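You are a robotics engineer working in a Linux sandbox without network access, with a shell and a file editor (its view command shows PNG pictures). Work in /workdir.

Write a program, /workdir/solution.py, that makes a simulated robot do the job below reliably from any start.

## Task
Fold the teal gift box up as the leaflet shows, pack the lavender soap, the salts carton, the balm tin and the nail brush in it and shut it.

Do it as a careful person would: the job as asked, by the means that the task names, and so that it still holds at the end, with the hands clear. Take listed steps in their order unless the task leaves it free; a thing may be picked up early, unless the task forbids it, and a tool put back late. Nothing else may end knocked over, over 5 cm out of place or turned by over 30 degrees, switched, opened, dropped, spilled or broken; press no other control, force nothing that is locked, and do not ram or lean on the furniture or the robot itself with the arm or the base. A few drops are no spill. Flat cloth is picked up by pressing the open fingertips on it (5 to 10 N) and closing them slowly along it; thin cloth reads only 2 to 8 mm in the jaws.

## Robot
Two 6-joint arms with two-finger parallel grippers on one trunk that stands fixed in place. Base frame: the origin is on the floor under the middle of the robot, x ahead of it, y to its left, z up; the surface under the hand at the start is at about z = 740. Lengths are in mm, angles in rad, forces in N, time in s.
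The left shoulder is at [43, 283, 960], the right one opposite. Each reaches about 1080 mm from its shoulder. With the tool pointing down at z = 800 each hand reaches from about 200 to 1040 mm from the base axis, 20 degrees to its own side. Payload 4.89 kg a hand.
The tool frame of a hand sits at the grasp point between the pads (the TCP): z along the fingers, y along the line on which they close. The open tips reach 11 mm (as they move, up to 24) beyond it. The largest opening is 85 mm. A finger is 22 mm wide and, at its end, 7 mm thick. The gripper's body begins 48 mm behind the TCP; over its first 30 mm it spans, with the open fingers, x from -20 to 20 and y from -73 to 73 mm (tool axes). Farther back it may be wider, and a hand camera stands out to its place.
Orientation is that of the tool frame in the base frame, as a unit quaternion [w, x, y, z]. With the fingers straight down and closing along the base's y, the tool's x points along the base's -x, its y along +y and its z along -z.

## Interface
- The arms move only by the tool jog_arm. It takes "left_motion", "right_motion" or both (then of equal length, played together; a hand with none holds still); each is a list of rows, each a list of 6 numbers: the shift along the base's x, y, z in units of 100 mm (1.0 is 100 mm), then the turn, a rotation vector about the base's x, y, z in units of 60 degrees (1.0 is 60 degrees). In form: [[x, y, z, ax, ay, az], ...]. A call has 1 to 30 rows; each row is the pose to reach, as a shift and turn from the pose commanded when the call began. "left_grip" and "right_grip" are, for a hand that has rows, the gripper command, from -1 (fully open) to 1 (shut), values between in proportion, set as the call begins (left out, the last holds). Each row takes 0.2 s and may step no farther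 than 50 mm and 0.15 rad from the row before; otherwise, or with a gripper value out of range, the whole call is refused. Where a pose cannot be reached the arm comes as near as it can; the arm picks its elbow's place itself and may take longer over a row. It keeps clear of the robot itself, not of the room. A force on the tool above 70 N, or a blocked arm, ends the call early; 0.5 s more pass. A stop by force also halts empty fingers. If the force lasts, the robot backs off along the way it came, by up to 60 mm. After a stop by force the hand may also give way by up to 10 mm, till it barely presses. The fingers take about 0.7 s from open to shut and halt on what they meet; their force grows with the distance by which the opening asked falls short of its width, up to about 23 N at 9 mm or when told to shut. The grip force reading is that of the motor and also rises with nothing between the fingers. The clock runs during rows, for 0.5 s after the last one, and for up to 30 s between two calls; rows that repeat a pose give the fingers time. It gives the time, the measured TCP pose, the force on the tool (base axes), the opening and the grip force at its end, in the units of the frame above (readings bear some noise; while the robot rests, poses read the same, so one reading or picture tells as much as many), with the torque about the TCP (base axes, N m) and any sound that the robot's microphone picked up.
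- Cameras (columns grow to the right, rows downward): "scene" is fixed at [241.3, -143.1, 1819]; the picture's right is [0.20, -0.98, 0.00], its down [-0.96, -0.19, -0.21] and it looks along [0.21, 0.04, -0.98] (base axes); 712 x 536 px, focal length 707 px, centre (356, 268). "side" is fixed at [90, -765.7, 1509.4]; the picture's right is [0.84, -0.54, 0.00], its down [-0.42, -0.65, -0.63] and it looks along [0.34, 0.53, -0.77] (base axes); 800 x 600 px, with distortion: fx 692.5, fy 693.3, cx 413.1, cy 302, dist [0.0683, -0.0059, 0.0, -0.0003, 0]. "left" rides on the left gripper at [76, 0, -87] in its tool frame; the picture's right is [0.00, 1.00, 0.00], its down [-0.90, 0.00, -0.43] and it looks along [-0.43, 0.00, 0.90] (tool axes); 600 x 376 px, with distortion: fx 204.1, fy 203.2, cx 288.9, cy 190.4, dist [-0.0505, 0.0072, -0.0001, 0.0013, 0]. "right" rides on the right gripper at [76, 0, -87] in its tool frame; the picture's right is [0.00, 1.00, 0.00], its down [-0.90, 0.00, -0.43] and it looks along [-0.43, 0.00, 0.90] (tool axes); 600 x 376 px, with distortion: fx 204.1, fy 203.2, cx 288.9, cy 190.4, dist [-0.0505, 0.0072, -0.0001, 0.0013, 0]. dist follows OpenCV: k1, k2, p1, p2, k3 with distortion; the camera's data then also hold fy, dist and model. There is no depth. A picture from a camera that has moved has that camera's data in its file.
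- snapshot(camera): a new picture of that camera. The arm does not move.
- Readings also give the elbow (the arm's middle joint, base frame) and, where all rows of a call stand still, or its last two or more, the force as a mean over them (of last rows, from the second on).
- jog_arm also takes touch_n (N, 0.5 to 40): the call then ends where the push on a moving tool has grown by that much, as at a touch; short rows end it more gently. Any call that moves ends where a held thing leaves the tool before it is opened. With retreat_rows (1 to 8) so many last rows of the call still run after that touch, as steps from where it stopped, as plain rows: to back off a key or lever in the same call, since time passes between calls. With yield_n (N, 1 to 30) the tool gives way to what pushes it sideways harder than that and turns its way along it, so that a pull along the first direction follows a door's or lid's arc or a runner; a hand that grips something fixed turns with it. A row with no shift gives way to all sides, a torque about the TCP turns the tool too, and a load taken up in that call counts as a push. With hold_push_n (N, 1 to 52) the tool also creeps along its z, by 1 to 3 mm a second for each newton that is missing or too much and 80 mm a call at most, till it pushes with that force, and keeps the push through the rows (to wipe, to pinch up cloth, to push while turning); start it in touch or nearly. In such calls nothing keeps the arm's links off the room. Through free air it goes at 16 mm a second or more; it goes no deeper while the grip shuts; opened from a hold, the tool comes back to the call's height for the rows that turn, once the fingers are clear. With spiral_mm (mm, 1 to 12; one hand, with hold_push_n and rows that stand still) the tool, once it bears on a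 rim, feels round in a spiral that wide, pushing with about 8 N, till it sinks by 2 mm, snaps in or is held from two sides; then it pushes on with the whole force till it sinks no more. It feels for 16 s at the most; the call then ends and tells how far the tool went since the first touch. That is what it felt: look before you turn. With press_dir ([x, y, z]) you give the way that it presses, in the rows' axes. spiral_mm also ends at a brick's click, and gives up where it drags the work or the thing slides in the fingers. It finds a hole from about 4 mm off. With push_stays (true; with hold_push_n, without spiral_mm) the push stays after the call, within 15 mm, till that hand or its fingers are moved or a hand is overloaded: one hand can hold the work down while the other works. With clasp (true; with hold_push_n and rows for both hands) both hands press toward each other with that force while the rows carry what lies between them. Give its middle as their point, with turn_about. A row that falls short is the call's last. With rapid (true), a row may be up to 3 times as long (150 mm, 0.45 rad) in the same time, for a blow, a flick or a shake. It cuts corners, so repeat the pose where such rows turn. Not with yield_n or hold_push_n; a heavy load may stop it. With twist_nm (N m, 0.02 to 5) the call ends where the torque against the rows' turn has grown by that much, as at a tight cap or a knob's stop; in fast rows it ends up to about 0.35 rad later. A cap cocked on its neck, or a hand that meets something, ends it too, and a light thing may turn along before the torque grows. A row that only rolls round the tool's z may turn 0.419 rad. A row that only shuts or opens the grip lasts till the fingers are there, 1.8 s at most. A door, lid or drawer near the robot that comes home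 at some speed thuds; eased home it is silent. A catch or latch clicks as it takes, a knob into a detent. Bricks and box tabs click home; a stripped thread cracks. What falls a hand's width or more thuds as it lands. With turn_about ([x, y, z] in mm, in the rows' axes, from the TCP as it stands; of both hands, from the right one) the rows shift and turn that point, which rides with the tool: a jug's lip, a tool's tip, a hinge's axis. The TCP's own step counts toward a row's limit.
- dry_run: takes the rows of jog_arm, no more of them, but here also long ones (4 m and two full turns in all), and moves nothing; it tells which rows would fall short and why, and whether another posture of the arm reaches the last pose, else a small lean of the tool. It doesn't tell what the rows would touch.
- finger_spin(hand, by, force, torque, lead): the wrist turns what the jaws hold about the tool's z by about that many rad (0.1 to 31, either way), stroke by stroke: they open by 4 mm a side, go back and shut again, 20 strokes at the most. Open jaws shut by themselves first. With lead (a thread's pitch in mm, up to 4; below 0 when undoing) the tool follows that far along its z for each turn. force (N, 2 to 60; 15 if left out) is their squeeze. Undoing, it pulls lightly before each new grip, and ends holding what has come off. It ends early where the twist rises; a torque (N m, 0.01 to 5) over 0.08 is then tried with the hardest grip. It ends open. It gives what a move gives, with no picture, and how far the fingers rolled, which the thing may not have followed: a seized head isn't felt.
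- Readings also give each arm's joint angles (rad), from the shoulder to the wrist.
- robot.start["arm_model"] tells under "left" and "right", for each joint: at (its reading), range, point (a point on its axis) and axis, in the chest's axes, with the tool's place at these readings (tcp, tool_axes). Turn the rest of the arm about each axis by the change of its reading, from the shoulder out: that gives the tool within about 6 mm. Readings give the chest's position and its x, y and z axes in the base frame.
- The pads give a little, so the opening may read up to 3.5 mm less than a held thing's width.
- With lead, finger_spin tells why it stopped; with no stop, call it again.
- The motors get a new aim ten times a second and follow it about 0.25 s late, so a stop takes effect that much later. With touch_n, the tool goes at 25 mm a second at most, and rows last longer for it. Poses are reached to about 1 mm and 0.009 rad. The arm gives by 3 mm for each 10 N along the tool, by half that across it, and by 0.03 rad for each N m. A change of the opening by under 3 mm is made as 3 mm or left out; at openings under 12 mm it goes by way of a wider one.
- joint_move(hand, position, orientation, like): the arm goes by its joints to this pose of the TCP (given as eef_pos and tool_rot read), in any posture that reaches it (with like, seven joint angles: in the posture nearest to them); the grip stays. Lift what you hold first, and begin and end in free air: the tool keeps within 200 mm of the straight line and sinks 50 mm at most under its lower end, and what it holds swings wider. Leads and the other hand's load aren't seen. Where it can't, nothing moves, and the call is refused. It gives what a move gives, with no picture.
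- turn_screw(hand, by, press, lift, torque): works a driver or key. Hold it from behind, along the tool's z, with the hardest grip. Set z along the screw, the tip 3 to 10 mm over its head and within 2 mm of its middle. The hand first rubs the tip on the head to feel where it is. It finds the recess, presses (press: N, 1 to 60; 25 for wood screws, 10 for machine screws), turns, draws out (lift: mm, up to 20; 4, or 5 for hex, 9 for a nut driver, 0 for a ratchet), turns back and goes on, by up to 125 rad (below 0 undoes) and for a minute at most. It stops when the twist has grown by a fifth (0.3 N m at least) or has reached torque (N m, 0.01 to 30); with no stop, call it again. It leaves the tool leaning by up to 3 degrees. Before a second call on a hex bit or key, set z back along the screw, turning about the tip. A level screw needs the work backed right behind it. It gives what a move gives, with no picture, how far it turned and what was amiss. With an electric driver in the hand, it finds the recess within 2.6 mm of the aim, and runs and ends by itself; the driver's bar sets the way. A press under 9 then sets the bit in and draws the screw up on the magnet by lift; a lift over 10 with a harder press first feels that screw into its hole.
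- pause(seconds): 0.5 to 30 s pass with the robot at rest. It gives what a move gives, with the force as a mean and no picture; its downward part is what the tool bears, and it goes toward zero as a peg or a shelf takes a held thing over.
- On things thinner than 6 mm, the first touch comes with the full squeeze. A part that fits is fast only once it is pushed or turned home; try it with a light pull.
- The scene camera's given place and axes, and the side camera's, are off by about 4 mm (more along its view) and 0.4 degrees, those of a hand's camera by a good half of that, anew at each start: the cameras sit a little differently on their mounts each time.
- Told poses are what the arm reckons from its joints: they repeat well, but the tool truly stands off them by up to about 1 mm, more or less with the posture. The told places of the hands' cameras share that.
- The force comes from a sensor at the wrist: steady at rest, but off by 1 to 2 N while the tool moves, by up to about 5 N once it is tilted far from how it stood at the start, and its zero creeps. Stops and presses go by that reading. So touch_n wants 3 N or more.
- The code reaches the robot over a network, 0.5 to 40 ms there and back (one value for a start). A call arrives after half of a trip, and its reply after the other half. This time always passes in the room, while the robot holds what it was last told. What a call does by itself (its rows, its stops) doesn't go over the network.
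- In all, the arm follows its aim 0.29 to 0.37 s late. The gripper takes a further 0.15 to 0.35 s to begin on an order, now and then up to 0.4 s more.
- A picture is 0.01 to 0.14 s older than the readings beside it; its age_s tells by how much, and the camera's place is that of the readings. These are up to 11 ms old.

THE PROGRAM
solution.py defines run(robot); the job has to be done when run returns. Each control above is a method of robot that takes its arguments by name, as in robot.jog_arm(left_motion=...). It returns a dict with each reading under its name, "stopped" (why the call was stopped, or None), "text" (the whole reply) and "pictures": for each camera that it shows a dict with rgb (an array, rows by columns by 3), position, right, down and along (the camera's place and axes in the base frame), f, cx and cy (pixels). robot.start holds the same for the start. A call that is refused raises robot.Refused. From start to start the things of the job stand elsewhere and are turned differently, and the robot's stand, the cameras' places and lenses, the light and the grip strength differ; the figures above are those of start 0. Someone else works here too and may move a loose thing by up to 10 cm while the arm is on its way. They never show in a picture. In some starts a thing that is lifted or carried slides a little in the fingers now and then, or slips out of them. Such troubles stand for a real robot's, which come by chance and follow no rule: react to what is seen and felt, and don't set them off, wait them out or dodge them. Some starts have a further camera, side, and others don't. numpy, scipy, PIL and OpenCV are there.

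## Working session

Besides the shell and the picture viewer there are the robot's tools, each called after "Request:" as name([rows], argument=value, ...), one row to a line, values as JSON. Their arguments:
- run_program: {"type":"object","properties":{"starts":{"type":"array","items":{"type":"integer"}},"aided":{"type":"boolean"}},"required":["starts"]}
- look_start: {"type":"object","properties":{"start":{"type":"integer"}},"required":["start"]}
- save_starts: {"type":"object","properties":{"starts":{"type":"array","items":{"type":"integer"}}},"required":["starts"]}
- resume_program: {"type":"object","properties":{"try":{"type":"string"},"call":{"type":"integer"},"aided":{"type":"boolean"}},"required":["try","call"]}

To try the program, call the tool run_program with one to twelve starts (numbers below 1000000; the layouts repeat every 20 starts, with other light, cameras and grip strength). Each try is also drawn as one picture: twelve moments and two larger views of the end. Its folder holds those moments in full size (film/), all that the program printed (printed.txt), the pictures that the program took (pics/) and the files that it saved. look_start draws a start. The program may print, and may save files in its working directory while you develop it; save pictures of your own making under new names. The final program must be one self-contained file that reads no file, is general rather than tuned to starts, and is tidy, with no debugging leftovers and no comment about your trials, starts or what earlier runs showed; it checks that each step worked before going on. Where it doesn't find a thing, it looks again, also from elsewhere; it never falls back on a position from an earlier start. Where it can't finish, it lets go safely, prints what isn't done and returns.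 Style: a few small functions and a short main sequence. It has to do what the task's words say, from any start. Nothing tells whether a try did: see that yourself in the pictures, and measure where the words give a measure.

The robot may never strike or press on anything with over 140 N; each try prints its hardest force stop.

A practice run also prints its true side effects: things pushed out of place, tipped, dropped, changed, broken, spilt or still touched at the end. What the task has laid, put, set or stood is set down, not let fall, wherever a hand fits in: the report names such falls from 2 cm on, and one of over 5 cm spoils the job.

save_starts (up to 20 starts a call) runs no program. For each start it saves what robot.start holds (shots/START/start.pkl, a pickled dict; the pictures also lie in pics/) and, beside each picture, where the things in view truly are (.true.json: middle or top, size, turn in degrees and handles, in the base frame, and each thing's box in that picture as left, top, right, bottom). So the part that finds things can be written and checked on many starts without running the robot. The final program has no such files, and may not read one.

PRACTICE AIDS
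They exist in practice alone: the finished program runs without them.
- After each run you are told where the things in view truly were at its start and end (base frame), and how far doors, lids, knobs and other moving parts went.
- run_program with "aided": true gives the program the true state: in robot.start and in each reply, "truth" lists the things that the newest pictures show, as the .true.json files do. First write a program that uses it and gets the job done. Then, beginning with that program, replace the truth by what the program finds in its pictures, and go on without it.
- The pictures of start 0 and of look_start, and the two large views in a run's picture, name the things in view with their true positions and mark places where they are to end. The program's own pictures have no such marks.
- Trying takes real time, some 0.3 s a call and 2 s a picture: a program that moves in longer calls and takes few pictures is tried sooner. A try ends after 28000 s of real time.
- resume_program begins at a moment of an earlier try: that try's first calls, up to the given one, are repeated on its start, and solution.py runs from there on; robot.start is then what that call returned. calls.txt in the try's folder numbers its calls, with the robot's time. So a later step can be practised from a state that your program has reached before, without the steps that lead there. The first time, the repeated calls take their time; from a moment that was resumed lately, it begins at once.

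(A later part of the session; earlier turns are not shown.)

Request:
run_program(starts=[101,108,109,200,203,205,212,213,215,216,217,219], aided=true)

```text
start 101: the program ran to its end; ended at 767 s after 342 calls; force stops 0; side effects: none; picture: runs/029_start101/film.png
truly, at the start (base frame, mm): teal gift box middle [392.0, -102.0, 741.0], turned 175.0 degrees; lavender soap middle [420.0, 197.0, 750.0], turned -19.0 degrees; teal gift box inside top [392.0, -103.0, 743.0], turned 175.0 degrees; salts carton middle [446.0, 331.0, 750.0], turned 118.0 degrees; balm tin middle [329.0, 225.0, 749.0], turned -59.0 degrees; nail brush middle [370.0, 321.0, 750.0], turned 85.0 degrees; gift box leaflet middle [637.0, 159.0, 873.0], turned -86.0 degrees; teal gift box left front ear middle [509.0, -4.0, 741.0], turned to -0.0 degrees (shut 90.0, open 0.0); teal gift box left side middle [499.0, -111.0, 741.0], turned to -0.0 degrees (shut 90.0, open 0.0); teal gift box wall top middle [405.0, 34.0, 741.0], turned to -0.0 degrees (shut 90.0, open 0.0); teal gift box front wall middle [402.0, 5.0, 741.0], turned to -0.0 degrees (shut 90.0, open 0.0); teal gift box inner wall middle [407.0, 62.0, 741.0], turned to -0.0 degrees (shut 90.0, open 0.0); teal gift box left back ear middle [489.0, -218.0, 741.0], turned to 0.0 degrees (shut 90.0, open 0.0); teal gift box right front ear middle [296.0, 15.0, 741.0], turned to -0.0 degrees (shut 90.0, open 0.0); teal gift box back wall middle [383.0, -209.0, 741.0], turned to -0.0 degrees (shut 90.0, open 0.0); upper deck middle [815.0, 150.0, 750.0], turned 90.0 degrees
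truly, at the end (base frame, mm): teal gift box middle [374.0, -131.0, 741.0], turned 179.0 degrees; lavender soap middle [404.0, -115.0, 753.0], turned -91.0 degrees; teal gift box inside top [374.0, -133.0, 743.0], turned 179.0 degrees; salts carton middle [341.0, -109.0, 753.0], turned 180.0 degrees; balm tin middle [404.0, -176.0, 753.0], turned -149.0 degrees; nail brush middle [340.0, -170.0, 753.0], turned 179.0 degrees; teal gift box lid middle [374.0, -138.0, 792.0], turned to 92.8 degrees (shut 90.0, open 0.0); teal gift box left back ear middle [426.0, -211.0, 767.0], turned to 89.5 degrees (shut 90.0, open 0.0); teal gift box left lid wing middle [450.0, -136.0, 772.0], turned to 92.6 degrees (shut 90.0, open 0.0); teal gift box back wall middle [373.0, -214.0, 767.0], turned to 87.6 degrees (shut 90.0, open 0.0); teal gift box left side middle [456.0, -133.0, 767.0], turned to 89.9 degrees (shut 90.0, open 0.0); teal gift box wall top middle [375.0, -53.0, 793.0], turned to 81.8 degrees (shut 90.0, open 0.0); teal gift box right back ear middle [320.0, -209.0, 767.0], turned to 89.4 degrees (shut 90.0, open 0.0); teal gift box right lid wing middle [298.0, -134.0, 772.0], turned to 92.7 degrees (shut 90.0, open 0.0); teal gift box lid flap middle [375.0, -61.0, 770.0], turned to 86.9 degrees (shut 90.0, open 0.0); teal gift box left front ear middle [428.0, -54.0, 767.0], turned to 89.6 degrees (shut 90.0, open 0.0)
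truly, parts that move: teal gift box left front ear turns from 90 (shut) to 0 (open) degrees: -0 at the start, -62 to 154.1 on the way, 89.6 at the end; teal gift box left side turns from 90 (shut) to 0 (open) degrees: -0 at the start, -0 to 155.9 on the way, 89.9 at the end; teal gift box wall top turns from 90 (shut) to 0 (open) degrees: -0 at the start, -0.1 to 98.2 on the way, 81.8 at the end; teal gift box front wall turns from 90 (shut) to 0 (open) degrees: -0 at the start, -0 to 90.5 on the way, 89.5 at the end; teal gift box inner wall turns from 90 (shut) to 0 (open) degrees: -0 at the start, -0.7 to 109.6 on the way, 97.3 at the end; teal gift box left back ear turns from 90 (shut) to 0 (open) degrees: 0 at the start, -61.9 to 153.3 on the way, 89.5 at the end; teal gift box right front ear turns from 90 (shut) to 0 (open) degrees: -0 at the start, -65.4 to 154 on the way, 89.6 at the end; teal gift box back wall turns from 90 (shut) to 0 (open) degrees: -0 at the start, -2.2 to 87.6 on the way, 87.6 at the end
The box is folded, packed and shut.

start 108: the program ran to its end; ended at 817 s after 363 calls; force stops 0; side effects: none; picture: runs/029_start108/film.png
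truly, at the start (base frame, mm): teal gift box middle [434.0, -106.0, 741.0], turned 173.0 degrees; lavender soap middle [496.0, 168.0, 750.0], turned -112.0 degrees; teal gift box inside top [434.0, -108.0, 743.0], turned 173.0 degrees; salts carton middle [576.0, 257.0, 750.0], turned -171.0 degrees; balm tin middle [410.0, 164.0, 749.0], turned -111.0 degrees; nail brush middle [418.0, 313.0, 750.0], turned 66.0 degrees; teal gift box left side middle [541.0, -119.0, 741.0], turned to -0.0 degrees (shut 90.0, open 0.0); teal gift box left front ear middle [553.0, -12.0, 741.0], turned to -0.0 degrees (shut 90.0, open 0.0); teal gift box left back ear middle [528.0, -225.0, 741.0], turned to 0.0 degrees (shut 90.0, open 0.0); teal gift box front wall middle [447.0, 0.0, 741.0], turned to -0.0 degrees (shut 90.0, open 0.0); teal gift box back wall middle [422.0, -213.0, 741.0], turned to -0.0 degrees (shut 90.0, open 0.0); teal gift box wall top middle [450.0, 29.0, 741.0], turned to -0.0 degrees (shut 90.0, open 0.0); teal gift box inner wall middle [453.0, 57.0, 741.0], turned to -0.0 degrees (shut 90.0, open 0.0); teal gift box left lid wing middle [506.0, -328.0, 741.0], turned to 0.0 degrees (shut 90.0, open 0.0); teal gift box right side middle [328.0, -94.0, 741.0], turned to -0.0 degrees (shut 90.0, open 0.0); boat leaflet middle [751.0, -340.0, 873.0], turned 90.0 degrees
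truly, at the end (base frame, mm): teal gift box middle [473.0, -126.0, 741.0], turned 180.0 degrees; lavender soap middle [503.0, -109.0, 753.0], turned 90.0 degrees; teal gift box inside top [473.0, -128.0, 743.0], turned 180.0 degrees; salts carton middle [440.0, -104.0, 753.0], turned -180.0 degrees; balm tin middle [503.0, -171.0, 753.0], turned 159.0 degrees; nail brush middle [441.0, -165.0, 753.0], turned -1.0 degrees; teal gift box lid middle [472.0, -133.0, 792.0], turned to 93.0 degrees (shut 90.0, open 0.0); teal gift box left back ear middle [525.0, -205.0, 767.0], turned to 89.4 degrees (shut 90.0, open 0.0); teal gift box left lid wing middle [548.0, -131.0, 772.0], turned to 93.0 degrees (shut 90.0, open 0.0); teal gift box back wall middle [472.0, -209.0, 767.0], turned to 87.6 degrees (shut 90.0, open 0.0); teal gift box left side middle [554.0, -127.0, 767.0], turned to 89.5 degrees (shut 90.0, open 0.0); teal gift box wall top middle [473.0, -48.0, 793.0], turned to 82.1 degrees (shut 90.0, open 0.0); teal gift box right back ear middle [419.0, -204.0, 767.0], turned to 89.4 degrees (shut 90.0, open 0.0); teal gift box right lid wing middle [397.0, -130.0, 772.0], turned to 93.2 degrees (shut 90.0, open 0.0); teal gift box lid flap middle [473.0, -56.0, 770.0], turned to 86.7 degrees (shut 90.0, open 0.0); teal gift box left front ear middle [526.0, -48.0, 767.0], turned to 89.6 degrees (shut 90.0, open 0.0)
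truly, parts that move: teal gift box left side turns from 90 (shut) to 0 (open) degrees: -0 at the start, -0 to 151.2 on the way, 89.5 at the end; teal gift box left front ear turns from 90 (shut) to 0 (open) degrees: -0 at the start, -45.7 to 153.4 on the way, 89.6 at the end; teal gift box left back ear turns from 90 (shut) to 0 (open) degrees: 0 at the start, -45.6 to 154.1 on the way, 89.4 at the end; teal gift box front wall turns from 90 (shut) to 0 (open) degrees: -0 at the start, -0 to 90.5 on the way, 89.5 at the end; teal gift box back wall turns from 90 (shut) to 0 (open) degrees: -0 at the start, -1.2 to 87.6 on the way, 87.6 at the end; teal gift box wall top turns from 90 (shut) to 0 (open) degrees: -0 at the start, -0.1 to 98.1 on the way, 82.1 at the end; teal gift box inner wall turns from 90 (shut) to 0 (open) degrees: -0 at the start, -1.4 to 109.2 on the way, 97.1 at the end; teal gift box left lid wing turns from 90 (shut) to 0 (open) degrees: 0 at the start, 0 to 159 on the way, 93 at the end
The front wall is not done yet: the picture does not show it in place.
The lavender soap is not done yet: stopped in row 15 (left hand): the held thing left the tool; the commanded pose is now the measured one.
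The box is folded, packed and shut.

start 109: the program ran to its end; ended at 792 s after 357 calls; force stops 1, the hardest at 70 N; side effects: none; picture: runs/029_start109/film.png
truly, at the start (base frame, mm): teal gift box middle [461.0, 11.0, 741.0], turned -175.0 degrees; lavender soap middle [291.0, 201.0, 750.0], turned 81.0 degrees; teal gift box inside top [461.0, 10.0, 743.0], turned -175.0 degrees; salts carton middle [377.0, 381.0, 750.0], turned -48.0 degrees; balm tin middle [563.0, 310.0, 749.0], turned -73.0 degrees; nail brush middle [406.0, 285.0, 750.0], turned -100.0 degrees; teal gift box left side middle [568.0, 21.0, 741.0], turned to -0.0 degrees (shut 90.0, open 0.0); teal gift box left front ear middle [558.0, 128.0, 741.0], turned to -0.0 degrees (shut 90.0, open 0.0); teal gift box left back ear middle [577.0, -86.0, 741.0], turned to 0.0 degrees (shut 90.0, open 0.0); teal gift box front wall middle [452.0, 118.0, 741.0], turned to -0.0 degrees (shut 90.0, open 0.0); gift box leaflet middle [705.0, 212.0, 873.0], turned -91.0 degrees; teal gift box back wall middle [471.0, -96.0, 741.0], turned to -0.0 degrees (shut 90.0, open 0.0); teal gift box wall top middle [449.0, 147.0, 741.0], turned to -0.0 degrees (shut 90.0, open 0.0); teal gift box inner wall middle [447.0, 175.0, 741.0], turned to -0.0 degrees (shut 90.0, open 0.0); teal gift box right side middle [355.0, 2.0, 741.0], turned to -0.0 degrees (shut 90.0, open 0.0); teal gift box left lid wing middle [576.0, -192.0, 741.0], turned to 0.0 degrees (shut 90.0, open 0.0)
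truly, at the end (base frame, mm): teal gift box middle [425.0, -126.0, 741.0], turned 179.0 degrees; lavender soap middle [454.0, -112.0, 753.0], turned 89.0 degrees; teal gift box inside top [425.0, -128.0, 743.0], turned 179.0 degrees; salts carton middle [392.0, -106.0, 753.0], turned -1.0 degrees; balm tin middle [455.0, -172.0, 752.0], turned 69.0 degrees; nail brush middle [392.0, -165.0, 753.0], turned -1.0 degrees; teal gift box lid middle [425.0, -133.0, 793.0], turned to 92.2 degrees (shut 90.0, open 0.0); teal gift box left lid wing middle [500.0, -131.0, 773.0], turned to 94.5 degrees (shut 90.0, open 0.0); teal gift box left back ear middle [477.0, -205.0, 767.0], turned to 89.5 degrees (shut 90.0, open 0.0); teal gift box back wall middle [424.0, -209.0, 767.0], turned to 87.5 degrees (shut 90.0, open 0.0); teal gift box left side middle [507.0, -127.0, 767.0], turned to 89.9 degrees (shut 90.0, open 0.0); teal gift box wall top middle [426.0, -47.0, 793.0], turned to 81.9 degrees (shut 90.0, open 0.0); teal gift box right back ear middle [371.0, -204.0, 767.0], turned to 89.4 degrees (shut 90.0, open 0.0); teal gift box right lid wing middle [349.0, -129.0, 773.0], turned to 92.4 degrees (shut 90.0, open 0.0); teal gift box lid flap middle [426.0, -56.0, 772.0], turned to 87.5 degrees (shut 90.0, open 0.0); teal gift box left front ear middle [478.0, -48.0, 767.0], turned to 89.6 degrees (shut 90.0, open 0.0)
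truly, parts that move: teal gift box left side turns from 90 (shut) to 0 (open) degrees: -0 at the start, -0 to 154.3 on the way, 89.9 at the end; teal gift box left front ear turns from 90 (shut) to 0 (open) degrees: -0 at the start, -56.6 to 153.8 on the way, 89.6 at the end; teal gift box left back ear turns from 90 (shut) to 0 (open) degrees: 0 at the start, -56.6 to 154 on the way, 89.5 at the end; teal gift box front wall turns from 90 (shut) to 0 (open) degrees: -0 at the start, -0 to 90.5 on the way, 89.5 at the end; teal gift box back wall turns from 90 (shut) to 0 (open) degrees: -0 at the start, -1.3 to 87.5 on the way, 87.5 at the end; teal gift box wall top turns from 90 (shut) to 0 (open) degrees: -0 at the start, -0.1 to 98.2 on the way, 81.9 at the end; teal gift box inner wall turns from 90 (shut) to 0 (open) degrees: -0 at the start, -1.3 to 109.7 on the way, 97.2 at the end; teal gift box right side turns from 90 (shut) to 0 (open) degrees: -0 at the start, -0 to 157.4 on the way, 89.5 at the end
The balm tin is not done yet: stopped in row 20 (left hand): the held thing left the tool; the commanded pose is now the measured one.
The box is folded, packed and shut.

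start 200: the program ran to its end; ended at 775 s after 335 calls; force stops 0; side effects: none; picture: runs/029_start200/film.png
truly, at the start (base frame, mm): teal gift box middle [458.0, -221.0, 741.0], turned 164.0 degrees; lavender soap middle [563.0, 76.0, 750.0], turned 14.0 degrees; teal gift box inside top [458.0, -222.0, 743.0], turned 164.0 degrees; salts carton middle [561.0, 228.0, 750.0], turned -148.0 degrees; balm tin middle [410.0, 77.0, 749.0], turned 114.0 degrees; nail brush middle [436.0, 153.0, 750.0], turned -154.0 degrees; boat leaflet middle [751.0, -440.0, 873.0], turned 90.0 degrees; teal gift box left side middle [561.0, -250.0, 741.0], turned to -0.0 degrees (shut 90.0, open 0.0); gift box leaflet middle [756.0, 49.0, 873.0], turned -86.0 degrees; teal gift box left front ear middle [591.0, -147.0, 741.0], turned to -0.0 degrees (shut 90.0, open 0.0); teal gift box left back ear middle [531.0, -353.0, 741.0], turned to 0.0 degrees (shut 90.0, open 0.0); teal gift box front wall middle [488.0, -117.0, 741.0], turned to -0.0 degrees (shut 90.0, open 0.0); teal gift box back wall middle [428.0, -324.0, 741.0], turned to -0.0 degrees (shut 90.0, open 0.0); teal gift box wall top middle [496.0, -90.0, 741.0], turned to -0.0 degrees (shut 90.0, open 0.0); teal gift box left lid wing middle [492.0, -452.0, 741.0], turned to 0.0 degrees (shut 90.0, open 0.0); teal gift box inner wall middle [504.0, -62.0, 741.0], turned to -0.0 degrees (shut 90.0, open 0.0)
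truly, at the end (base frame, mm): teal gift box middle [472.0, -125.0, 741.0], turned 178.0 degrees; lavender soap middle [501.0, -110.0, 753.0], turned -91.0 degrees; teal gift box inside top [472.0, -126.0, 743.0], turned 178.0 degrees; salts carton middle [437.0, -102.0, 753.0], turned 179.0 degrees; balm tin middle [501.0, -171.0, 753.0], turned 22.0 degrees; nail brush middle [438.0, -163.0, 753.0], turned 179.0 degrees; teal gift box lid middle [472.0, -132.0, 792.0], turned to 92.9 degrees (shut 90.0, open 0.0); teal gift box left lid wing middle [548.0, -131.0, 772.0], turned to 92.9 degrees (shut 90.0, open 0.0); teal gift box left back ear middle [522.0, -205.0, 767.0], turned to 89.5 degrees (shut 90.0, open 0.0); teal gift box back wall middle [469.0, -207.0, 767.0], turned to 87.6 degrees (shut 90.0, open 0.0); teal gift box left side middle [553.0, -127.0, 767.0], turned to 90.1 degrees (shut 90.0, open 0.0); teal gift box wall top middle [474.0, -46.0, 793.0], turned to 81.6 degrees (shut 90.0, open 0.0); teal gift box right back ear middle [416.0, -202.0, 767.0], turned to 89.4 degrees (shut 90.0, open 0.0); teal gift box right lid wing middle [395.0, -127.0, 772.0], turned to 91.9 degrees (shut 90.0, open 0.0); teal gift box lid flap middle [474.0, -54.0, 770.0], turned to 86.9 degrees (shut 90.0, open 0.0); teal gift box left front ear middle [526.0, -48.0, 767.0], turned to 89.6 degrees (shut 90.0, open 0.0)
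truly, parts that move: teal gift box left side turns from 90 (shut) to 0 (open) degrees: -0 at the start, -0 to 156.1 on the way, 90.1 at the end; teal gift box left front ear turns from 90 (shut) to 0 (open) degrees: -0 at the start, -62.8 to 153.7 on the way, 89.6 at the end; teal gift box left back ear turns from 90 (shut) to 0 (open) degrees: 0 at the start, -62.8 to 153.3 on the way, 89.5 at the end; teal gift box front wall turns from 90 (shut) to 0 (open) degrees: -0 at the start, -0 to 90.5 on the way, 89.5 at the end; teal gift box back wall turns from 90 (shut) to 0 (open) degrees: -0 at the start, -1.2 to 87.6 on the way, 87.6 at the end; teal gift box wall top turns from 90 (shut) to 0 (open) degrees: -0 at the start, -0.1 to 98.3 on the way, 81.6 at the end; teal gift box left lid wing turns from 90 (shut) to 0 (open) degrees: 0 at the start, 0 to 158.9 on the way, 92.9 at the end; teal gift box inner wall turns from 90 (shut) to 0 (open) degrees: -0 at the start, -1.3 to 110.1 on the way, 97.5 at the end
The lavender soap is not done yet: stopped in row 21 (left hand): the held thing left the tool; the commanded pose is now the measured one.
The box is folded, packed and shut.

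start 203: the program ran to its end; ended at 730 s after 323 calls; force stops 0; side effects: none; picture: runs/029_start203/film.png
truly, at the start (base frame, mm): teal gift box middle [439.0, -42.0, 741.0], turned -167.0 degrees; lavender soap middle [397.0, 198.0, 750.0], turned 50.0 degrees; teal gift box inside top [440.0, -44.0, 743.0], turned -167.0 degrees; salts carton middle [599.0, 185.0, 750.0], turned 7.0 degrees; balm tin middle [499.0, 371.0, 749.0], turned -45.0 degrees; nail brush middle [492.0, 247.0, 750.0], turned -42.0 degrees; teal gift box left side middle [544.0, -17.0, 741.0], turned to -0.0 degrees (shut 90.0, open 0.0); teal gift box left back ear middle [568.0, -121.0, 741.0], turned to 0.0 degrees (shut 90.0, open 0.0); teal gift box back wall middle [464.0, -147.0, 741.0], turned to -0.0 degrees (shut 90.0, open 0.0); teal gift box left lid wing middle [582.0, -227.0, 741.0], turned to 0.0 degrees (shut 90.0, open 0.0); teal gift box left front ear middle [519.0, 87.0, 741.0], turned to -0.0 degrees (shut 90.0, open 0.0); gift box leaflet middle [760.0, 133.0, 873.0], turned -93.0 degrees; teal gift box lid middle [488.0, -246.0, 741.0], turned to 0.0 degrees (shut 90.0, open 0.0); teal gift box front wall middle [414.0, 62.0, 741.0], turned to -0.0 degrees (shut 90.0, open 0.0); teal gift box wall top middle [408.0, 90.0, 741.0], turned to -0.0 degrees (shut 90.0, open 0.0); teal gift box right side middle [335.0, -67.0, 741.0], turned to -0.0 degrees (shut 90.0, open 0.0)
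truly, at the end (base frame, mm): teal gift box middle [471.0, -129.0, 741.0], turned 179.0 degrees; lavender soap middle [500.0, -112.0, 753.0], turned -91.0 degrees; teal gift box inside top [471.0, -130.0, 743.0], turned 179.0 degrees; salts carton middle [438.0, -106.0, 753.0], turned -1.0 degrees; balm tin middle [501.0, -173.0, 753.0], turned -136.0 degrees; nail brush middle [438.0, -167.0, 753.0], turned -1.0 degrees; teal gift box lid middle [471.0, -136.0, 792.0], turned to 92.4 degrees (shut 90.0, open 0.0); teal gift box left lid wing middle [547.0, -134.0, 773.0], turned to 93.1 degrees (shut 90.0, open 0.0); teal gift box left back ear middle [523.0, -208.0, 767.0], turned to 89.4 degrees (shut 90.0, open 0.0); teal gift box back wall middle [470.0, -211.0, 767.0], turned to 87.5 degrees (shut 90.0, open 0.0); teal gift box left side middle [553.0, -130.0, 767.0], turned to 89.8 degrees (shut 90.0, open 0.0); teal gift box wall top middle [473.0, -50.0, 793.0], turned to 82.0 degrees (shut 90.0, open 0.0); teal gift box right back ear middle [417.0, -206.0, 767.0], turned to 89.4 degrees (shut 90.0, open 0.0); teal gift box right lid wing middle [395.0, -131.0, 773.0], turned to 91.9 degrees (shut 90.0, open 0.0); teal gift box lid flap middle [473.0, -58.0, 772.0], turned to 87.3 degrees (shut 90.0, open 0.0); teal gift box left front ear middle [525.0, -51.0, 767.0], turned to 89.6 degrees (shut 90.0, open 0.0)
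truly, parts that move: teal gift box left side turns from 90 (shut) to 0 (open) degrees: -0 at the start, -0 to 154 on the way, 89.8 at the end; teal gift box left back ear turns from 90 (shut) to 0 (open) degrees: 0 at the start, -55.8 to 153.6 on the way, 89.4 at the end; teal gift box back wall turns from 90 (shut) to 0 (open) degrees: -0 at the start, -1.2 to 87.5 on the way, 87.5 at the end; teal gift box left lid wing turns from 90 (shut) to 0 (open) degrees: 0 at the start, 0 to 159.1 on the way, 93.1 at the end; teal gift box left front ear turns from 90 (shut) to 0 (open) degrees: -0 at the start, -55.9 to 154 on the way, 89.6 at the end; teal gift box lid turns from 90 (shut) to 0 (open) degrees: 0 at the start, -0.3 to 92.7 on the way, 92.4 at the end; teal gift box front wall turns from 90 (shut) to 0 (open) degrees: -0 at the start, -0 to 90.5 on the way, 89.5 at the end; teal gift box wall top turns from 90 (shut) to 0 (open) degrees: -0 at the start, -0.1 to 98.2 on the way, 82 at the end
The box is folded, packed and shut.

start 205: the program ran to its end; ended at 758 s after 317 calls; force stops 1, the hardest at 70 N; side effects: none; picture: runs/029_start205/film.png
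truly, at the start (base frame, mm): teal gift box middle [526.0, -197.0, 741.0], turned -170.0 degrees; lavender soap middle [622.0, 38.0, 750.0], turned -101.0 degrees; teal gift box inside top [526.0, -199.0, 743.0], turned -170.0 degrees; salts carton middle [510.0, 58.0, 750.0], turned 57.0 degrees; balm tin middle [464.0, 150.0, 749.0], turned -43.0 degrees; nail brush middle [601.0, 198.0, 750.0], turned 112.0 degrees; teal gift box back wall middle [545.0, -303.0, 741.0], turned to -0.0 degrees (shut 90.0, open 0.0); teal gift box left back ear middle [650.0, -283.0, 741.0], turned to 0.0 degrees (shut 90.0, open 0.0); teal gift box left side middle [631.0, -178.0, 741.0], turned to -0.0 degrees (shut 90.0, open 0.0); teal gift box right back ear middle [439.0, -321.0, 741.0], turned to 0.0 degrees (shut 90.0, open 0.0); teal gift box lid middle [563.0, -403.0, 741.0], turned to 0.0 degrees (shut 90.0, open 0.0); teal gift box right side middle [420.0, -216.0, 741.0], turned to -0.0 degrees (shut 90.0, open 0.0); teal gift box left lid wing middle [659.0, -389.0, 741.0], turned to 0.0 degrees (shut 90.0, open 0.0); teal gift box front wall middle [507.0, -92.0, 741.0], turned to -0.0 degrees (shut 90.0, open 0.0); teal gift box left front ear middle [612.0, -73.0, 741.0], turned to -0.0 degrees (shut 90.0, open 0.0); teal gift box right lid wing middle [468.0, -424.0, 741.0], turned to 0.0 degrees (shut 90.0, open 0.0)
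truly, at the end (base frame, mm): teal gift box middle [523.0, -126.0, 741.0], turned 179.0 degrees; lavender soap middle [551.0, -109.0, 753.0], turned -91.0 degrees; teal gift box inside top [522.0, -128.0, 743.0], turned 179.0 degrees; salts carton middle [489.0, -104.0, 753.0], turned -1.0 degrees; balm tin middle [551.0, -173.0, 753.0], turned -134.0 degrees; nail brush middle [488.0, -165.0, 753.0], turned 179.0 degrees; teal gift box lid middle [522.0, -133.0, 792.0], turned to 92.5 degrees (shut 90.0, open 0.0); teal gift box left lid wing middle [598.0, -132.0, 773.0], turned to 93.8 degrees (shut 90.0, open 0.0); teal gift box left back ear middle [574.0, -206.0, 767.0], turned to 89.5 degrees (shut 90.0, open 0.0); teal gift box back wall middle [521.0, -209.0, 767.0], turned to 87.5 degrees (shut 90.0, open 0.0); teal gift box left side middle [604.0, -128.0, 767.0], turned to 89.9 degrees (shut 90.0, open 0.0); teal gift box wall top middle [524.0, -48.0, 793.0], turned to 82.2 degrees (shut 90.0, open 0.0); teal gift box right back ear middle [468.0, -204.0, 767.0], turned to 89.4 degrees (shut 90.0, open 0.0); teal gift box right lid wing middle [446.0, -129.0, 773.0], turned to 92.2 degrees (shut 90.0, open 0.0); teal gift box lid flap middle [524.0, -56.0, 771.0], turned to 87.2 degrees (shut 90.0, open 0.0); teal gift box left front ear middle [576.0, -49.0, 767.0], turned to 89.6 degrees (shut 90.0, open 0.0)
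truly, parts that move: teal gift box back wall turns from 90 (shut) to 0 (open) degrees: -0 at the start, -1.3 to 87.5 on the way, 87.5 at the end; teal gift box left back ear turns from 90 (shut) to 0 (open) degrees: 0 at the start, -58.9 to 153.5 on the way, 89.5 at the end; teal gift box left side turns from 90 (shut) to 0 (open) degrees: -0 at the start, -0 to 154.9 on the way, 89.9 at the end; teal gift box right back ear turns from 90 (shut) to 0 (open) degrees: 0 at the start, -66.6 to 154.5 on the way, 89.4 at the end; teal gift box lid turns from 90 (shut) to 0 (open) degrees: 0 at the start, -0.3 to 92.7 on the way, 92.5 at the end; teal gift box right side turns from 90 (shut) to 0 (open) degrees: -0 at the start, -0 to 157.2 on the way, 89.5 at the end; teal gift box left lid wing turns from 90 (shut) to 0 (open) degrees: 0 at the start, 0 to 160.3 on the way, 93.8 at the end; teal gift box front wall turns from 90 (shut) to 0 (open) degrees: -0 at the start, -0 to 90.5 on the way, 89.5 at the end
The box is folded, packed and shut.

start 212: the program ran to its end; ended at 754 s after 331 calls; force stops 1, the hardest at 70 N; side effects: none; picture: runs/029_start212/film.png
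truly, at the start (base frame, mm): teal gift box middle [332.0, -205.0, 741.0], turned 175.0 degrees; lavender soap middle [485.0, 184.0, 750.0], turned -102.0 degrees; teal gift box inside top [332.0, -206.0, 743.0], turned 175.0 degrees; salts carton middle [384.0, 204.0, 750.0], turned 163.0 degrees; balm tin middle [277.0, 190.0, 749.0], turned 50.0 degrees; nail brush middle [439.0, 45.0, 750.0], turned 36.0 degrees; teal gift box left side middle [439.0, -214.0, 741.0], turned to -0.0 degrees (shut 90.0, open 0.0); teal gift box left front ear middle [447.0, -106.0, 741.0], turned to -0.0 degrees (shut 90.0, open 0.0); gift box leaflet middle [656.0, 26.0, 873.0], turned -90.0 degrees; teal gift box left back ear middle [430.0, -320.0, 741.0], turned to 0.0 degrees (shut 90.0, open 0.0); teal gift box front wall middle [341.0, -98.0, 741.0], turned to -0.0 degrees (shut 90.0, open 0.0); teal gift box wall top middle [343.0, -69.0, 741.0], turned to -0.0 degrees (shut 90.0, open 0.0); teal gift box inner wall middle [346.0, -41.0, 741.0], turned to -0.0 degrees (shut 90.0, open 0.0); boat leaflet middle [651.0, -440.0, 873.0], turned 90.0 degrees; teal gift box back wall middle [323.0, -312.0, 741.0], turned to -0.0 degrees (shut 90.0, open 0.0); teal gift box left lid wing middle [411.0, -424.0, 741.0], turned to 0.0 degrees (shut 90.0, open 0.0)
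truly, at the end (base frame, mm): teal gift box middle [375.0, -132.0, 741.0], turned 179.0 degrees; lavender soap middle [404.0, -114.0, 753.0], turned -91.0 degrees; teal gift box inside top [375.0, -133.0, 743.0], turned 179.0 degrees; salts carton middle [342.0, -107.0, 753.0], turned 179.0 degrees; nail brush middle [342.0, -168.0, 753.0], turned -1.0 degrees; teal gift box lid middle [375.0, -139.0, 793.0], turned to 92.3 degrees (shut 90.0, open 0.0); teal gift box left lid wing middle [451.0, -137.0, 773.0], turned to 94.3 degrees (shut 90.0, open 0.0); teal gift box left back ear middle [427.0, -211.0, 767.0], turned to 89.5 degrees (shut 90.0, open 0.0); teal gift box back wall middle [374.0, -214.0, 767.0], turned to 87.5 degrees (shut 90.0, open 0.0); teal gift box left side middle [457.0, -133.0, 767.0], turned to 90.0 degrees (shut 90.0, open 0.0); teal gift box wall top middle [377.0, -53.0, 793.0], turned to 82.0 degrees (shut 90.0, open 0.0); teal gift box right back ear middle [321.0, -209.0, 767.0], turned to 89.4 degrees (shut 90.0, open 0.0); teal gift box right lid wing middle [299.0, -134.0, 773.0], turned to 93.0 degrees (shut 90.0, open 0.0); teal gift box lid flap middle [376.0, -62.0, 772.0], turned to 87.4 degrees (shut 90.0, open 0.0); teal gift box left front ear middle [429.0, -54.0, 767.0], turned to 89.6 degrees (shut 90.0, open 0.0); teal gift box inner wall middle [377.0, -57.0, 768.0], turned to 97.1 degrees (shut 90.0, open 0.0)
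truly, parts that move: teal gift box left side turns from 90 (shut) to 0 (open) degrees: -0 at the start, -0 to 155.6 on the way, 90 at the end; teal gift box left front ear turns from 90 (shut) to 0 (open) degrees: -0 at the start, -61.2 to 153.9 on the way, 89.6 at the end; teal gift box left back ear turns from 90 (shut) to 0 (open) degrees: 0 at the start, -61.2 to 153.9 on the way, 89.5 at the end; teal gift box front wall turns from 90 (shut) to 0 (open) degrees: -0 at the start, -0 to 90.5 on the way, 89.5 at the end; teal gift box wall top turns from 90 (shut) to 0 (open) degrees: -0 at the start, -0.1 to 98.3 on the way, 82 at the end; teal gift box inner wall turns from 90 (shut) to 0 (open) degrees: -0 at the start, -0.6 to 109.5 on the way, 97.1 at the end; teal gift box back wall turns from 90 (shut) to 0 (open) degrees: -0 at the start, -1.2 to 87.5 on the way, 87.5 at the end; teal gift box left lid wing turns from 90 (shut) to 0 (open) degrees: 0 at the start, 0 to 161.2 on the way, 94.3 at the end
The box is folded, packed and shut.

start 213: the program ran to its end; ended at 834 s after 370 calls; force stops 2, the hardest at 70 N; side effects: none; picture: runs/029_start213/film.png
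truly, at the start (base frame, mm): teal gift box middle [391.0, -23.0, 741.0], turned -175.0 degrees; lavender soap middle [476.0, 197.0, 750.0], turned -134.0 degrees; teal gift box inside top [391.0, -24.0, 743.0], turned -175.0 degrees; salts carton middle [462.0, 302.0, 750.0], turned -86.0 degrees; balm tin middle [390.0, 238.0, 749.0], turned -57.0 degrees; nail brush middle [277.0, 215.0, 750.0], turned -21.0 degrees; gift box leaflet middle [662.0, 115.0, 873.0], turned -90.0 degrees; teal gift box left side middle [498.0, -13.0, 741.0], turned to -0.0 degrees (shut 90.0, open 0.0); teal gift box left front ear middle [487.0, 94.0, 741.0], turned to -0.0 degrees (shut 90.0, open 0.0); teal gift box left back ear middle [508.0, -119.0, 741.0], turned to 0.0 degrees (shut 90.0, open 0.0); teal gift box front wall middle [381.0, 84.0, 741.0], turned to -0.0 degrees (shut 90.0, open 0.0); teal gift box wall top middle [378.0, 113.0, 741.0], turned to -0.0 degrees (shut 90.0, open 0.0); teal gift box inner wall middle [375.0, 141.0, 741.0], turned to -0.0 degrees (shut 90.0, open 0.0); teal gift box back wall middle [401.0, -130.0, 741.0], turned to -0.0 degrees (shut 90.0, open 0.0); teal gift box left lid wing middle [507.0, -225.0, 741.0], turned to 0.0 degrees (shut 90.0, open 0.0); teal gift box right side middle [284.0, -33.0, 741.0], turned to -0.0 degrees (shut 90.0, open 0.0)
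truly, at the end (base frame, mm): teal gift box middle [376.0, -132.0, 741.0], turned 179.0 degrees; lavender soap middle [405.0, -115.0, 753.0], turned 89.0 degrees; teal gift box inside top [376.0, -134.0, 743.0], turned 179.0 degrees; salts carton middle [342.0, -109.0, 753.0], turned -1.0 degrees; balm tin middle [406.0, -176.0, 753.0], turned -147.0 degrees; nail brush middle [343.0, -169.0, 753.0], turned -1.0 degrees; teal gift box lid middle [376.0, -139.0, 792.0], turned to 92.6 degrees (shut 90.0, open 0.0); teal gift box left lid wing middle [452.0, -137.0, 773.0], turned to 93.1 degrees (shut 90.0, open 0.0); teal gift box left back ear middle [428.0, -211.0, 767.0], turned to 89.5 degrees (shut 90.0, open 0.0); teal gift box back wall middle [375.0, -215.0, 767.0], turned to 87.5 degrees (shut 90.0, open 0.0); teal gift box left side middle [457.0, -133.0, 767.0], turned to 89.9 degrees (shut 90.0, open 0.0); teal gift box wall top middle [377.0, -53.0, 793.0], turned to 83.1 degrees (shut 90.0, open 0.0); teal gift box right back ear middle [322.0, -210.0, 767.0], turned to 89.4 degrees (shut 90.0, open 0.0); teal gift box right lid wing middle [300.0, -135.0, 773.0], turned to 92.9 degrees (shut 90.0, open 0.0); teal gift box lid flap middle [377.0, -62.0, 771.0], turned to 87.1 degrees (shut 90.0, open 0.0); teal gift box left front ear middle [429.0, -54.0, 767.0], turned to 89.6 degrees (shut 90.0, open 0.0)
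truly, parts that move: teal gift box left side turns from 90 (shut) to 0 (open) degrees: -0 at the start, -0 to 154.7 on the way, 89.9 at the end; teal gift box left front ear turns from 90 (shut) to 0 (open) degrees: -0 at the start, -58.2 to 153.8 on the way, 89.6 at the end; teal gift box left back ear turns from 90 (shut) to 0 (open) degrees: 0 at the start, -58.1 to 153.9 on the way, 89.5 at the end; teal gift box front wall turns from 90 (shut) to 0 (open) degrees: -0 at the start, -0 to 90.5 on the way, 89.5 at the end; teal gift box wall top turns from 90 (shut) to 0 (open) degrees: -0 at the start, -0.1 to 98.3 on the way, 83.1 at the end; teal gift box inner wall turns from 90 (shut) to 0 (open) degrees: -0 at the start, -0.9 to 109.1 on the way, 96 at the end; teal gift box back wall turns from 90 (shut) to 0 (open) degrees: -0 at the start, -2.1 to 87.5 on the way, 87.5 at the end; teal gift box left lid wing turns from 90 (shut) to 0 (open) degrees: 0 at the start, 0 to 160 on the way, 93.1 at the end
The salts carton is not done yet: the fingers shut to 34 mm.
The lid is not done yet: the lid caught on something.
The box is folded, packed and shut.

start 215: the program ran to its end; ended at 802 s after 349 calls; force stops 1, the hardest at 70 N; side effects: none; picture: runs/029_start215/film.png
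truly, at the start (base frame, mm): teal gift box middle [346.0, -56.0, 741.0], turned -173.0 degrees; lavender soap middle [496.0, 111.0, 750.0], turned 88.0 degrees; teal gift box inside top [346.0, -58.0, 743.0], turned -173.0 degrees; salts carton middle [417.0, 284.0, 750.0], turned -128.0 degrees; balm tin middle [306.0, 247.0, 749.0], turned 39.0 degrees; nail brush middle [475.0, 206.0, 750.0], turned 168.0 degrees; gift box leaflet middle [657.0, 124.0, 873.0], turned -89.0 degrees; teal gift box left side middle [452.0, -43.0, 741.0], turned to -0.0 degrees (shut 90.0, open 0.0); teal gift box left back ear middle [465.0, -149.0, 741.0], turned to 0.0 degrees (shut 90.0, open 0.0); teal gift box left front ear middle [439.0, 64.0, 741.0], turned to -0.0 degrees (shut 90.0, open 0.0); teal gift box left lid wing middle [467.0, -255.0, 741.0], turned to 0.0 degrees (shut 90.0, open 0.0); teal gift box back wall middle [358.0, -162.0, 741.0], turned to -0.0 degrees (shut 90.0, open 0.0); boat leaflet middle [651.0, -340.0, 873.0], turned 90.0 degrees; teal gift box front wall middle [333.0, 51.0, 741.0], turned to -0.0 degrees (shut 90.0, open 0.0); teal gift box wall top middle [330.0, 79.0, 741.0], turned to -0.0 degrees (shut 90.0, open 0.0); teal gift box lid middle [371.0, -264.0, 741.0], turned to 0.0 degrees (shut 90.0, open 0.0)
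truly, at the end (base frame, mm): teal gift box middle [376.0, -135.0, 741.0], turned 180.0 degrees; lavender soap middle [405.0, -117.0, 753.0], turned 89.0 degrees; teal gift box inside top [376.0, -136.0, 743.0], turned 180.0 degrees; salts carton middle [343.0, -112.0, 753.0], turned 180.0 degrees; balm tin middle [405.0, -177.0, 753.0], turned -54.0 degrees; nail brush middle [344.0, -173.0, 753.0], turned 179.0 degrees; teal gift box lid middle [376.0, -142.0, 793.0], turned to 92.4 degrees (shut 90.0, open 0.0); teal gift box left lid wing middle [452.0, -139.0, 773.0], turned to 93.7 degrees (shut 90.0, open 0.0); teal gift box left back ear middle [429.0, -213.0, 767.0], turned to 89.5 degrees (shut 90.0, open 0.0); teal gift box back wall middle [376.0, -217.0, 767.0], turned to 87.5 degrees (shut 90.0, open 0.0); teal gift box left side middle [457.0, -135.0, 767.0], turned to 90.0 degrees (shut 90.0, open 0.0); teal gift box wall top middle [376.0, -56.0, 793.0], turned to 82.0 degrees (shut 90.0, open 0.0); teal gift box right back ear middle [323.0, -213.0, 767.0], turned to 89.5 degrees (shut 90.0, open 0.0); teal gift box right lid wing middle [300.0, -138.0, 773.0], turned to 92.0 degrees (shut 90.0, open 0.0); teal gift box lid flap middle [376.0, -64.0, 772.0], turned to 87.3 degrees (shut 90.0, open 0.0); teal gift box left front ear middle [429.0, -57.0, 767.0], turned to 89.6 degrees (shut 90.0, open 0.0)
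truly, parts that move: teal gift box left side turns from 90 (shut) to 0 (open) degrees: -0 at the start, -0 to 155.6 on the way, 90 at the end; teal gift box left back ear turns from 90 (shut) to 0 (open) degrees: 0 at the start, -61.1 to 153.5 on the way, 89.5 at the end; teal gift box left front ear turns from 90 (shut) to 0 (open) degrees: -0 at the start, -61.1 to 153.9 on the way, 89.6 at the end; teal gift box left lid wing turns from 90 (shut) to 0 (open) degrees: 0 at the start, 0 to 161.4 on the way, 93.7 at the end; teal gift box back wall turns from 90 (shut) to 0 (open) degrees: -0 at the start, -1.2 to 87.5 on the way, 87.5 at the end; teal gift box front wall turns from 90 (shut) to 0 (open) degrees: -0 at the start, -0 to 90.5 on the way, 89.5 at the end; teal gift box wall top turns from 90 (shut) to 0 (open) degrees: -0 at the start, -0.1 to 98.3 on the way, 82 at the end; teal gift box lid turns from 90 (shut) to 0 (open) degrees: 0 at the start, -0.9 to 92.6 on the way, 92.4 at the end
The lid is not done yet: forced.
The box is folded, packed and shut.

start 216: the program ran to its end; ended at 793 s after 338 calls; force stops 0; side effects: none; picture: runs/029_start216/film.png
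truly, at the start (base frame, mm): teal gift box middle [378.0, -41.0, 741.0], turned -175.0 degrees; lavender soap middle [327.0, 318.0, 750.0], turned 83.0 degrees; teal gift box inside top [378.0, -42.0, 743.0], turned -175.0 degrees; salts carton middle [468.0, 180.0, 750.0], turned -2.0 degrees; balm tin middle [385.0, 217.0, 749.0], turned 23.0 degrees; nail brush middle [296.0, 178.0, 750.0], turned 107.0 degrees; teal gift box left side middle [485.0, -32.0, 741.0], turned to -0.0 degrees (shut 90.0, open 0.0); teal gift box left back ear middle [494.0, -138.0, 741.0], turned to 0.0 degrees (shut 90.0, open 0.0); teal gift box left front ear middle [476.0, 76.0, 741.0], turned to -0.0 degrees (shut 90.0, open 0.0); gift box leaflet middle [681.0, 190.0, 873.0], turned -82.0 degrees; teal gift box back wall middle [388.0, -148.0, 741.0], turned to -0.0 degrees (shut 90.0, open 0.0); teal gift box left lid wing middle [493.0, -244.0, 741.0], turned to 0.0 degrees (shut 90.0, open 0.0); teal gift box front wall middle [369.0, 66.0, 741.0], turned to -0.0 degrees (shut 90.0, open 0.0); teal gift box wall top middle [367.0, 95.0, 741.0], turned to -0.0 degrees (shut 90.0, open 0.0); teal gift box inner wall middle [364.0, 123.0, 741.0], turned to -0.0 degrees (shut 90.0, open 0.0); teal gift box lid middle [396.0, -249.0, 741.0], turned to 0.0 degrees (shut 90.0, open 0.0)
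truly, at the end (base frame, mm): teal gift box middle [431.0, -129.0, 741.0], turned 180.0 degrees; lavender soap middle [457.0, -111.0, 753.0], turned 90.0 degrees; teal gift box inside top [431.0, -130.0, 743.0], turned 180.0 degrees; salts carton middle [398.0, -107.0, 753.0], turned 0.0 degrees; balm tin middle [461.0, -174.0, 753.0], turned -67.0 degrees; nail brush middle [398.0, -168.0, 753.0], turned -180.0 degrees; teal gift box lid middle [431.0, -136.0, 792.0], turned to 92.7 degrees (shut 90.0, open 0.0); teal gift box left back ear middle [484.0, -207.0, 767.0], turned to 89.5 degrees (shut 90.0, open 0.0); teal gift box left lid wing middle [508.0, -133.0, 773.0], turned to 91.2 degrees (shut 90.0, open 0.0); teal gift box back wall middle [431.0, -211.0, 767.0], turned to 87.5 degrees (shut 90.0, open 0.0); teal gift box left side middle [513.0, -129.0, 767.0], turned to 89.8 degrees (shut 90.0, open 0.0); teal gift box wall top middle [432.0, -50.0, 793.0], turned to 82.3 degrees (shut 90.0, open 0.0); teal gift box right back ear middle [378.0, -207.0, 767.0], turned to 89.4 degrees (shut 90.0, open 0.0); teal gift box right lid wing middle [355.0, -132.0, 773.0], turned to 92.8 degrees (shut 90.0, open 0.0); teal gift box lid flap middle [431.0, -58.0, 771.0], turned to 87.1 degrees (shut 90.0, open 0.0); teal gift box inner wall middle [432.0, -54.0, 768.0], turned to 96.9 degrees (shut 90.0, open 0.0)
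truly, parts that move: teal gift box left side turns from 90 (shut) to 0 (open) degrees: -0 at the start, -0 to 156.9 on the way, 89.8 at the end; teal gift box left back ear turns from 90 (shut) to 0 (open) degrees: 0 at the start, -65.2 to 152.9 on the way, 89.5 at the end; teal gift box left front ear turns from 90 (shut) to 0 (open) degrees: -0 at the start, -65.2 to 154 on the way, 89.6 at the end; teal gift box back wall turns from 90 (shut) to 0 (open) degrees: -0 at the start, -2.2 to 87.5 on the way, 87.5 at the end; teal gift box left lid wing turns from 90 (shut) to 0 (open) degrees: 0 at the start, 0 to 159.2 on the way, 91.2 at the end; teal gift box front wall turns from 90 (shut) to 0 (open) degrees: -0 at the start, -0 to 90.5 on the way, 89.5 at the end; teal gift box wall top turns from 90 (shut) to 0 (open) degrees: -0 at the start, -0.1 to 98.2 on the way, 82.3 at the end; teal gift box inner wall turns from 90 (shut) to 0 (open) degrees: -0 at the start, -0.5 to 109.9 on the way, 96.9 at the end
The lid is not done yet: forced.
The box is folded, packed and shut.

start 217: the program ran to its end; ended at 751 s after 336 calls; force stops 3, the hardest at 70 N; side effects: none; picture: runs/029_start217/film.png
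truly, at the start (base frame, mm): teal gift box middle [351.0, -148.0, 741.0], turned -164.0 degrees; lavender soap middle [339.0, 117.0, 750.0], turned -151.0 degrees; teal gift box inside top [352.0, -149.0, 743.0], turned -164.0 degrees; salts carton middle [446.0, 160.0, 750.0], turned 105.0 degrees; balm tin middle [388.0, 238.0, 749.0], turned 101.0 degrees; nail brush middle [286.0, 241.0, 750.0], turned -84.0 degrees; gift box leaflet middle [662.0, 94.0, 873.0], turned -91.0 degrees; teal gift box left side middle [454.0, -119.0, 741.0], turned to -0.0 degrees (shut 90.0, open 0.0); teal gift box left front ear middle [425.0, -15.0, 741.0], turned to -0.0 degrees (shut 90.0, open 0.0); teal gift box left back ear middle [483.0, -221.0, 741.0], turned to 0.0 degrees (shut 90.0, open 0.0); teal gift box front wall middle [322.0, -44.0, 741.0], turned to -0.0 degrees (shut 90.0, open 0.0); teal gift box wall top middle [314.0, -17.0, 741.0], turned to -0.0 degrees (shut 90.0, open 0.0); teal gift box back wall middle [381.0, -251.0, 741.0], turned to -0.0 degrees (shut 90.0, open 0.0); teal gift box inner wall middle [307.0, 11.0, 741.0], turned to -0.0 degrees (shut 90.0, open 0.0); teal gift box left lid wing middle [502.0, -326.0, 741.0], turned to 0.0 degrees (shut 90.0, open 0.0); boat leaflet middle [651.0, -390.0, 873.0], turned 90.0 degrees
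truly, at the end (base frame, mm): teal gift box middle [375.0, -135.0, 741.0], turned 180.0 degrees; lavender soap middle [405.0, -114.0, 753.0], turned 90.0 degrees; teal gift box inside top [375.0, -136.0, 743.0], turned 180.0 degrees; salts carton middle [343.0, -109.0, 753.0], turned 180.0 degrees; balm tin middle [405.0, -176.0, 753.0], turned 11.0 degrees; nail brush middle [344.0, -171.0, 753.0], turned -1.0 degrees; teal gift box lid middle [375.0, -142.0, 793.0], turned to 91.8 degrees (shut 90.0, open 0.0); teal gift box left lid wing middle [451.0, -139.0, 774.0], turned to 93.5 degrees (shut 90.0, open 0.0); teal gift box left back ear middle [427.0, -214.0, 767.0], turned to 89.5 degrees (shut 90.0, open 0.0); teal gift box back wall middle [374.0, -217.0, 767.0], turned to 87.5 degrees (shut 90.0, open 0.0); teal gift box left side middle [456.0, -135.0, 767.0], turned to 89.9 degrees (shut 90.0, open 0.0); teal gift box wall top middle [375.0, -56.0, 793.0], turned to 81.8 degrees (shut 90.0, open 0.0); teal gift box right lid wing middle [299.0, -138.0, 774.0], turned to 92.9 degrees (shut 90.0, open 0.0); teal gift box lid flap middle [375.0, -65.0, 773.0], turned to 87.8 degrees (shut 90.0, open 0.0); teal gift box inner wall middle [375.0, -60.0, 768.0], turned to 97.3 degrees (shut 90.0, open 0.0); teal gift box left front ear middle [428.0, -57.0, 767.0], turned to 89.6 degrees (shut 90.0, open 0.0)
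truly, parts that move: teal gift box left side turns from 90 (shut) to 0 (open) degrees: -0 at the start, -0 to 155.1 on the way, 89.9 at the end; teal gift box left front ear turns from 90 (shut) to 0 (open) degrees: -0 at the start, -59.4 to 153.3 on the way, 89.6 at the end; teal gift box left back ear turns from 90 (shut) to 0 (open) degrees: 0 at the start, -59.4 to 152.4 on the way, 89.5 at the end; teal gift box front wall turns from 90 (shut) to 0 (open) degrees: -0 at the start, -0 to 90.5 on the way, 89.5 at the end; teal gift box wall top turns from 90 (shut) to 0 (open) degrees: -0 at the start, -0.1 to 98.2 on the way, 81.8 at the end; teal gift box back wall turns from 90 (shut) to 0 (open) degrees: -0 at the start, -4.1 to 87.5 on the way, 87.5 at the end; teal gift box inner wall turns from 90 (shut) to 0 (open) degrees: -0 at the start, -1 to 109.2 on the way, 97.3 at the end; teal gift box left lid wing turns from 90 (shut) to 0 (open) degrees: 0 at the start, 0 to 159.9 on the way, 93.5 at the end
The box is folded, packed and shut.

start 219: the program ran to its end; ended at 843 s after 386 calls; force stops 0; side effects: none; picture: runs/029_start219/film.png
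truly, at the start (base frame, mm): teal gift box middle [406.0, -95.0, 741.0], turned 163.0 degrees; lavender soap middle [480.0, 154.0, 750.0], turned -76.0 degrees; teal gift box inside top [406.0, -96.0, 743.0], turned 163.0 degrees; salts carton middle [496.0, 351.0, 750.0], turned 80.0 degrees; balm tin middle [376.0, 219.0, 749.0], turned 82.0 degrees; nail brush middle [388.0, 320.0, 750.0], turned -154.0 degrees; teal gift box left side middle [509.0, -125.0, 741.0], turned to -0.0 degrees (shut 90.0, open 0.0); teal gift box left front ear middle [539.0, -22.0, 741.0], turned to -0.0 degrees (shut 90.0, open 0.0); teal gift box left back ear middle [478.0, -227.0, 741.0], turned to 0.0 degrees (shut 90.0, open 0.0); teal gift box front wall middle [437.0, 8.0, 741.0], turned to -0.0 degrees (shut 90.0, open 0.0); boat leaflet middle [701.0, -340.0, 873.0], turned 90.0 degrees; teal gift box back wall middle [376.0, -197.0, 741.0], turned to -0.0 degrees (shut 90.0, open 0.0); gift box leaflet middle [699.0, 100.0, 873.0], turned -90.0 degrees; teal gift box wall top middle [445.0, 36.0, 741.0], turned to -0.0 degrees (shut 90.0, open 0.0); teal gift box inner wall middle [453.0, 63.0, 741.0], turned to -0.0 degrees (shut 90.0, open 0.0); teal gift box left lid wing middle [438.0, -326.0, 741.0], turned to 0.0 degrees (shut 90.0, open 0.0)
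truly, at the end (base frame, mm): teal gift box middle [435.0, -230.0, 742.0], turned -180.0 degrees; lavender soap middle [480.0, 154.0, 750.0], turned -76.0 degrees; teal gift box inside top [435.0, -232.0, 743.0], turned -180.0 degrees; salts carton middle [496.0, 351.0, 750.0], turned 80.0 degrees; balm tin middle [376.0, 219.0, 749.0], turned 82.0 degrees; nail brush middle [388.0, 320.0, 750.0], turned -154.0 degrees; teal gift box left back ear middle [490.0, -308.0, 768.0], turned to 89.6 degrees (shut 90.0, open 0.0); teal gift box left side middle [518.0, -229.0, 767.0], turned to 87.3 degrees (shut 90.0, open 0.0); teal gift box right back ear middle [383.0, -309.0, 767.0], turned to 89.4 degrees (shut 90.0, open 0.0); teal gift box left front ear middle [488.0, -151.0, 768.0], turned to 90.2 degrees (shut 90.0, open 0.0); teal gift box back wall middle [436.0, -337.0, 741.0], turned to -0.0 degrees (shut 90.0, open 0.0); teal gift box right side middle [354.0, -230.0, 767.0], turned to 90.1 degrees (shut 90.0, open 0.0); teal gift box inner wall middle [435.0, -114.0, 780.0], turned to 63.7 degrees (shut 90.0, open 0.0); teal gift box right front ear middle [383.0, -152.0, 767.0], turned to 90.1 degrees (shut 90.0, open 0.0); teal gift box lid flap middle [437.0, -536.0, 742.0], turned to 0.0 degrees (shut 90.0, open 0.0); teal gift box front wall middle [435.0, -123.0, 748.0], turned to 15.4 degrees (shut 90.0, open 0.0)
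truly, parts that move: teal gift box left side turns from 90 (shut) to 0 (open) degrees: -0 at the start, -0 to 153.4 on the way, 87.3 at the end; teal gift box left front ear turns from 90 (shut) to 0 (open) degrees: -0 at the start, -53.7 to 154.2 on the way, 90.2 at the end; teal gift box left back ear turns from 90 (shut) to 0 (open) degrees: 0 at the start, -53.6 to 153.8 on the way, 89.6 at the end; teal gift box front wall turns from 90 (shut) to 0 (open) degrees: -0 at the start, -0 to 90.5 on the way, 15.4 at the end; teal gift box back wall turns from 90 (shut) to 0 (open) degrees: -0 at the start, -0.4 to 0.9 on the way, -0 at the end; teal gift box wall top turns from 90 (shut) to 0 (open) degrees: -0 at the start, -0.1 to 98.2 on the way, 55.2 at the end; teal gift box inner wall turns from 90 (shut) to 0 (open) degrees: -0 at the start, -1.2 to 110.7 on the way, 63.7 at the end; teal gift box left lid wing turns from 90 (shut) to 0 (open) degrees: 0 at the start, 0 to 0.1 on the way, 0.1 at the end
The front wall is not done yet: the picture does not show it in place.
The inner wall is not done yet: its tabs did not click home.
The inner wall is not done yet: the fingers shut to 42 mm.
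The inner wall is not done yet: the fingers shut to 42 mm.
The inner wall is not done yet: the fingers shut to 43 mm.
The inner wall is not done yet: the fingers shut to 42 mm.
The inner wall is not done yet: the fingers shut to 0 mm.
The inner wall is not done yet: the fingers shut to 0 mm.
The inner wall is not done yet: the fingers shut to 0 mm.
Stopped: the inner wall did not work out. Not done: inner wall, near wing, lid flap, far wing, back wall, lavender soap, salts carton, balm tin, nail brush, lid.
```

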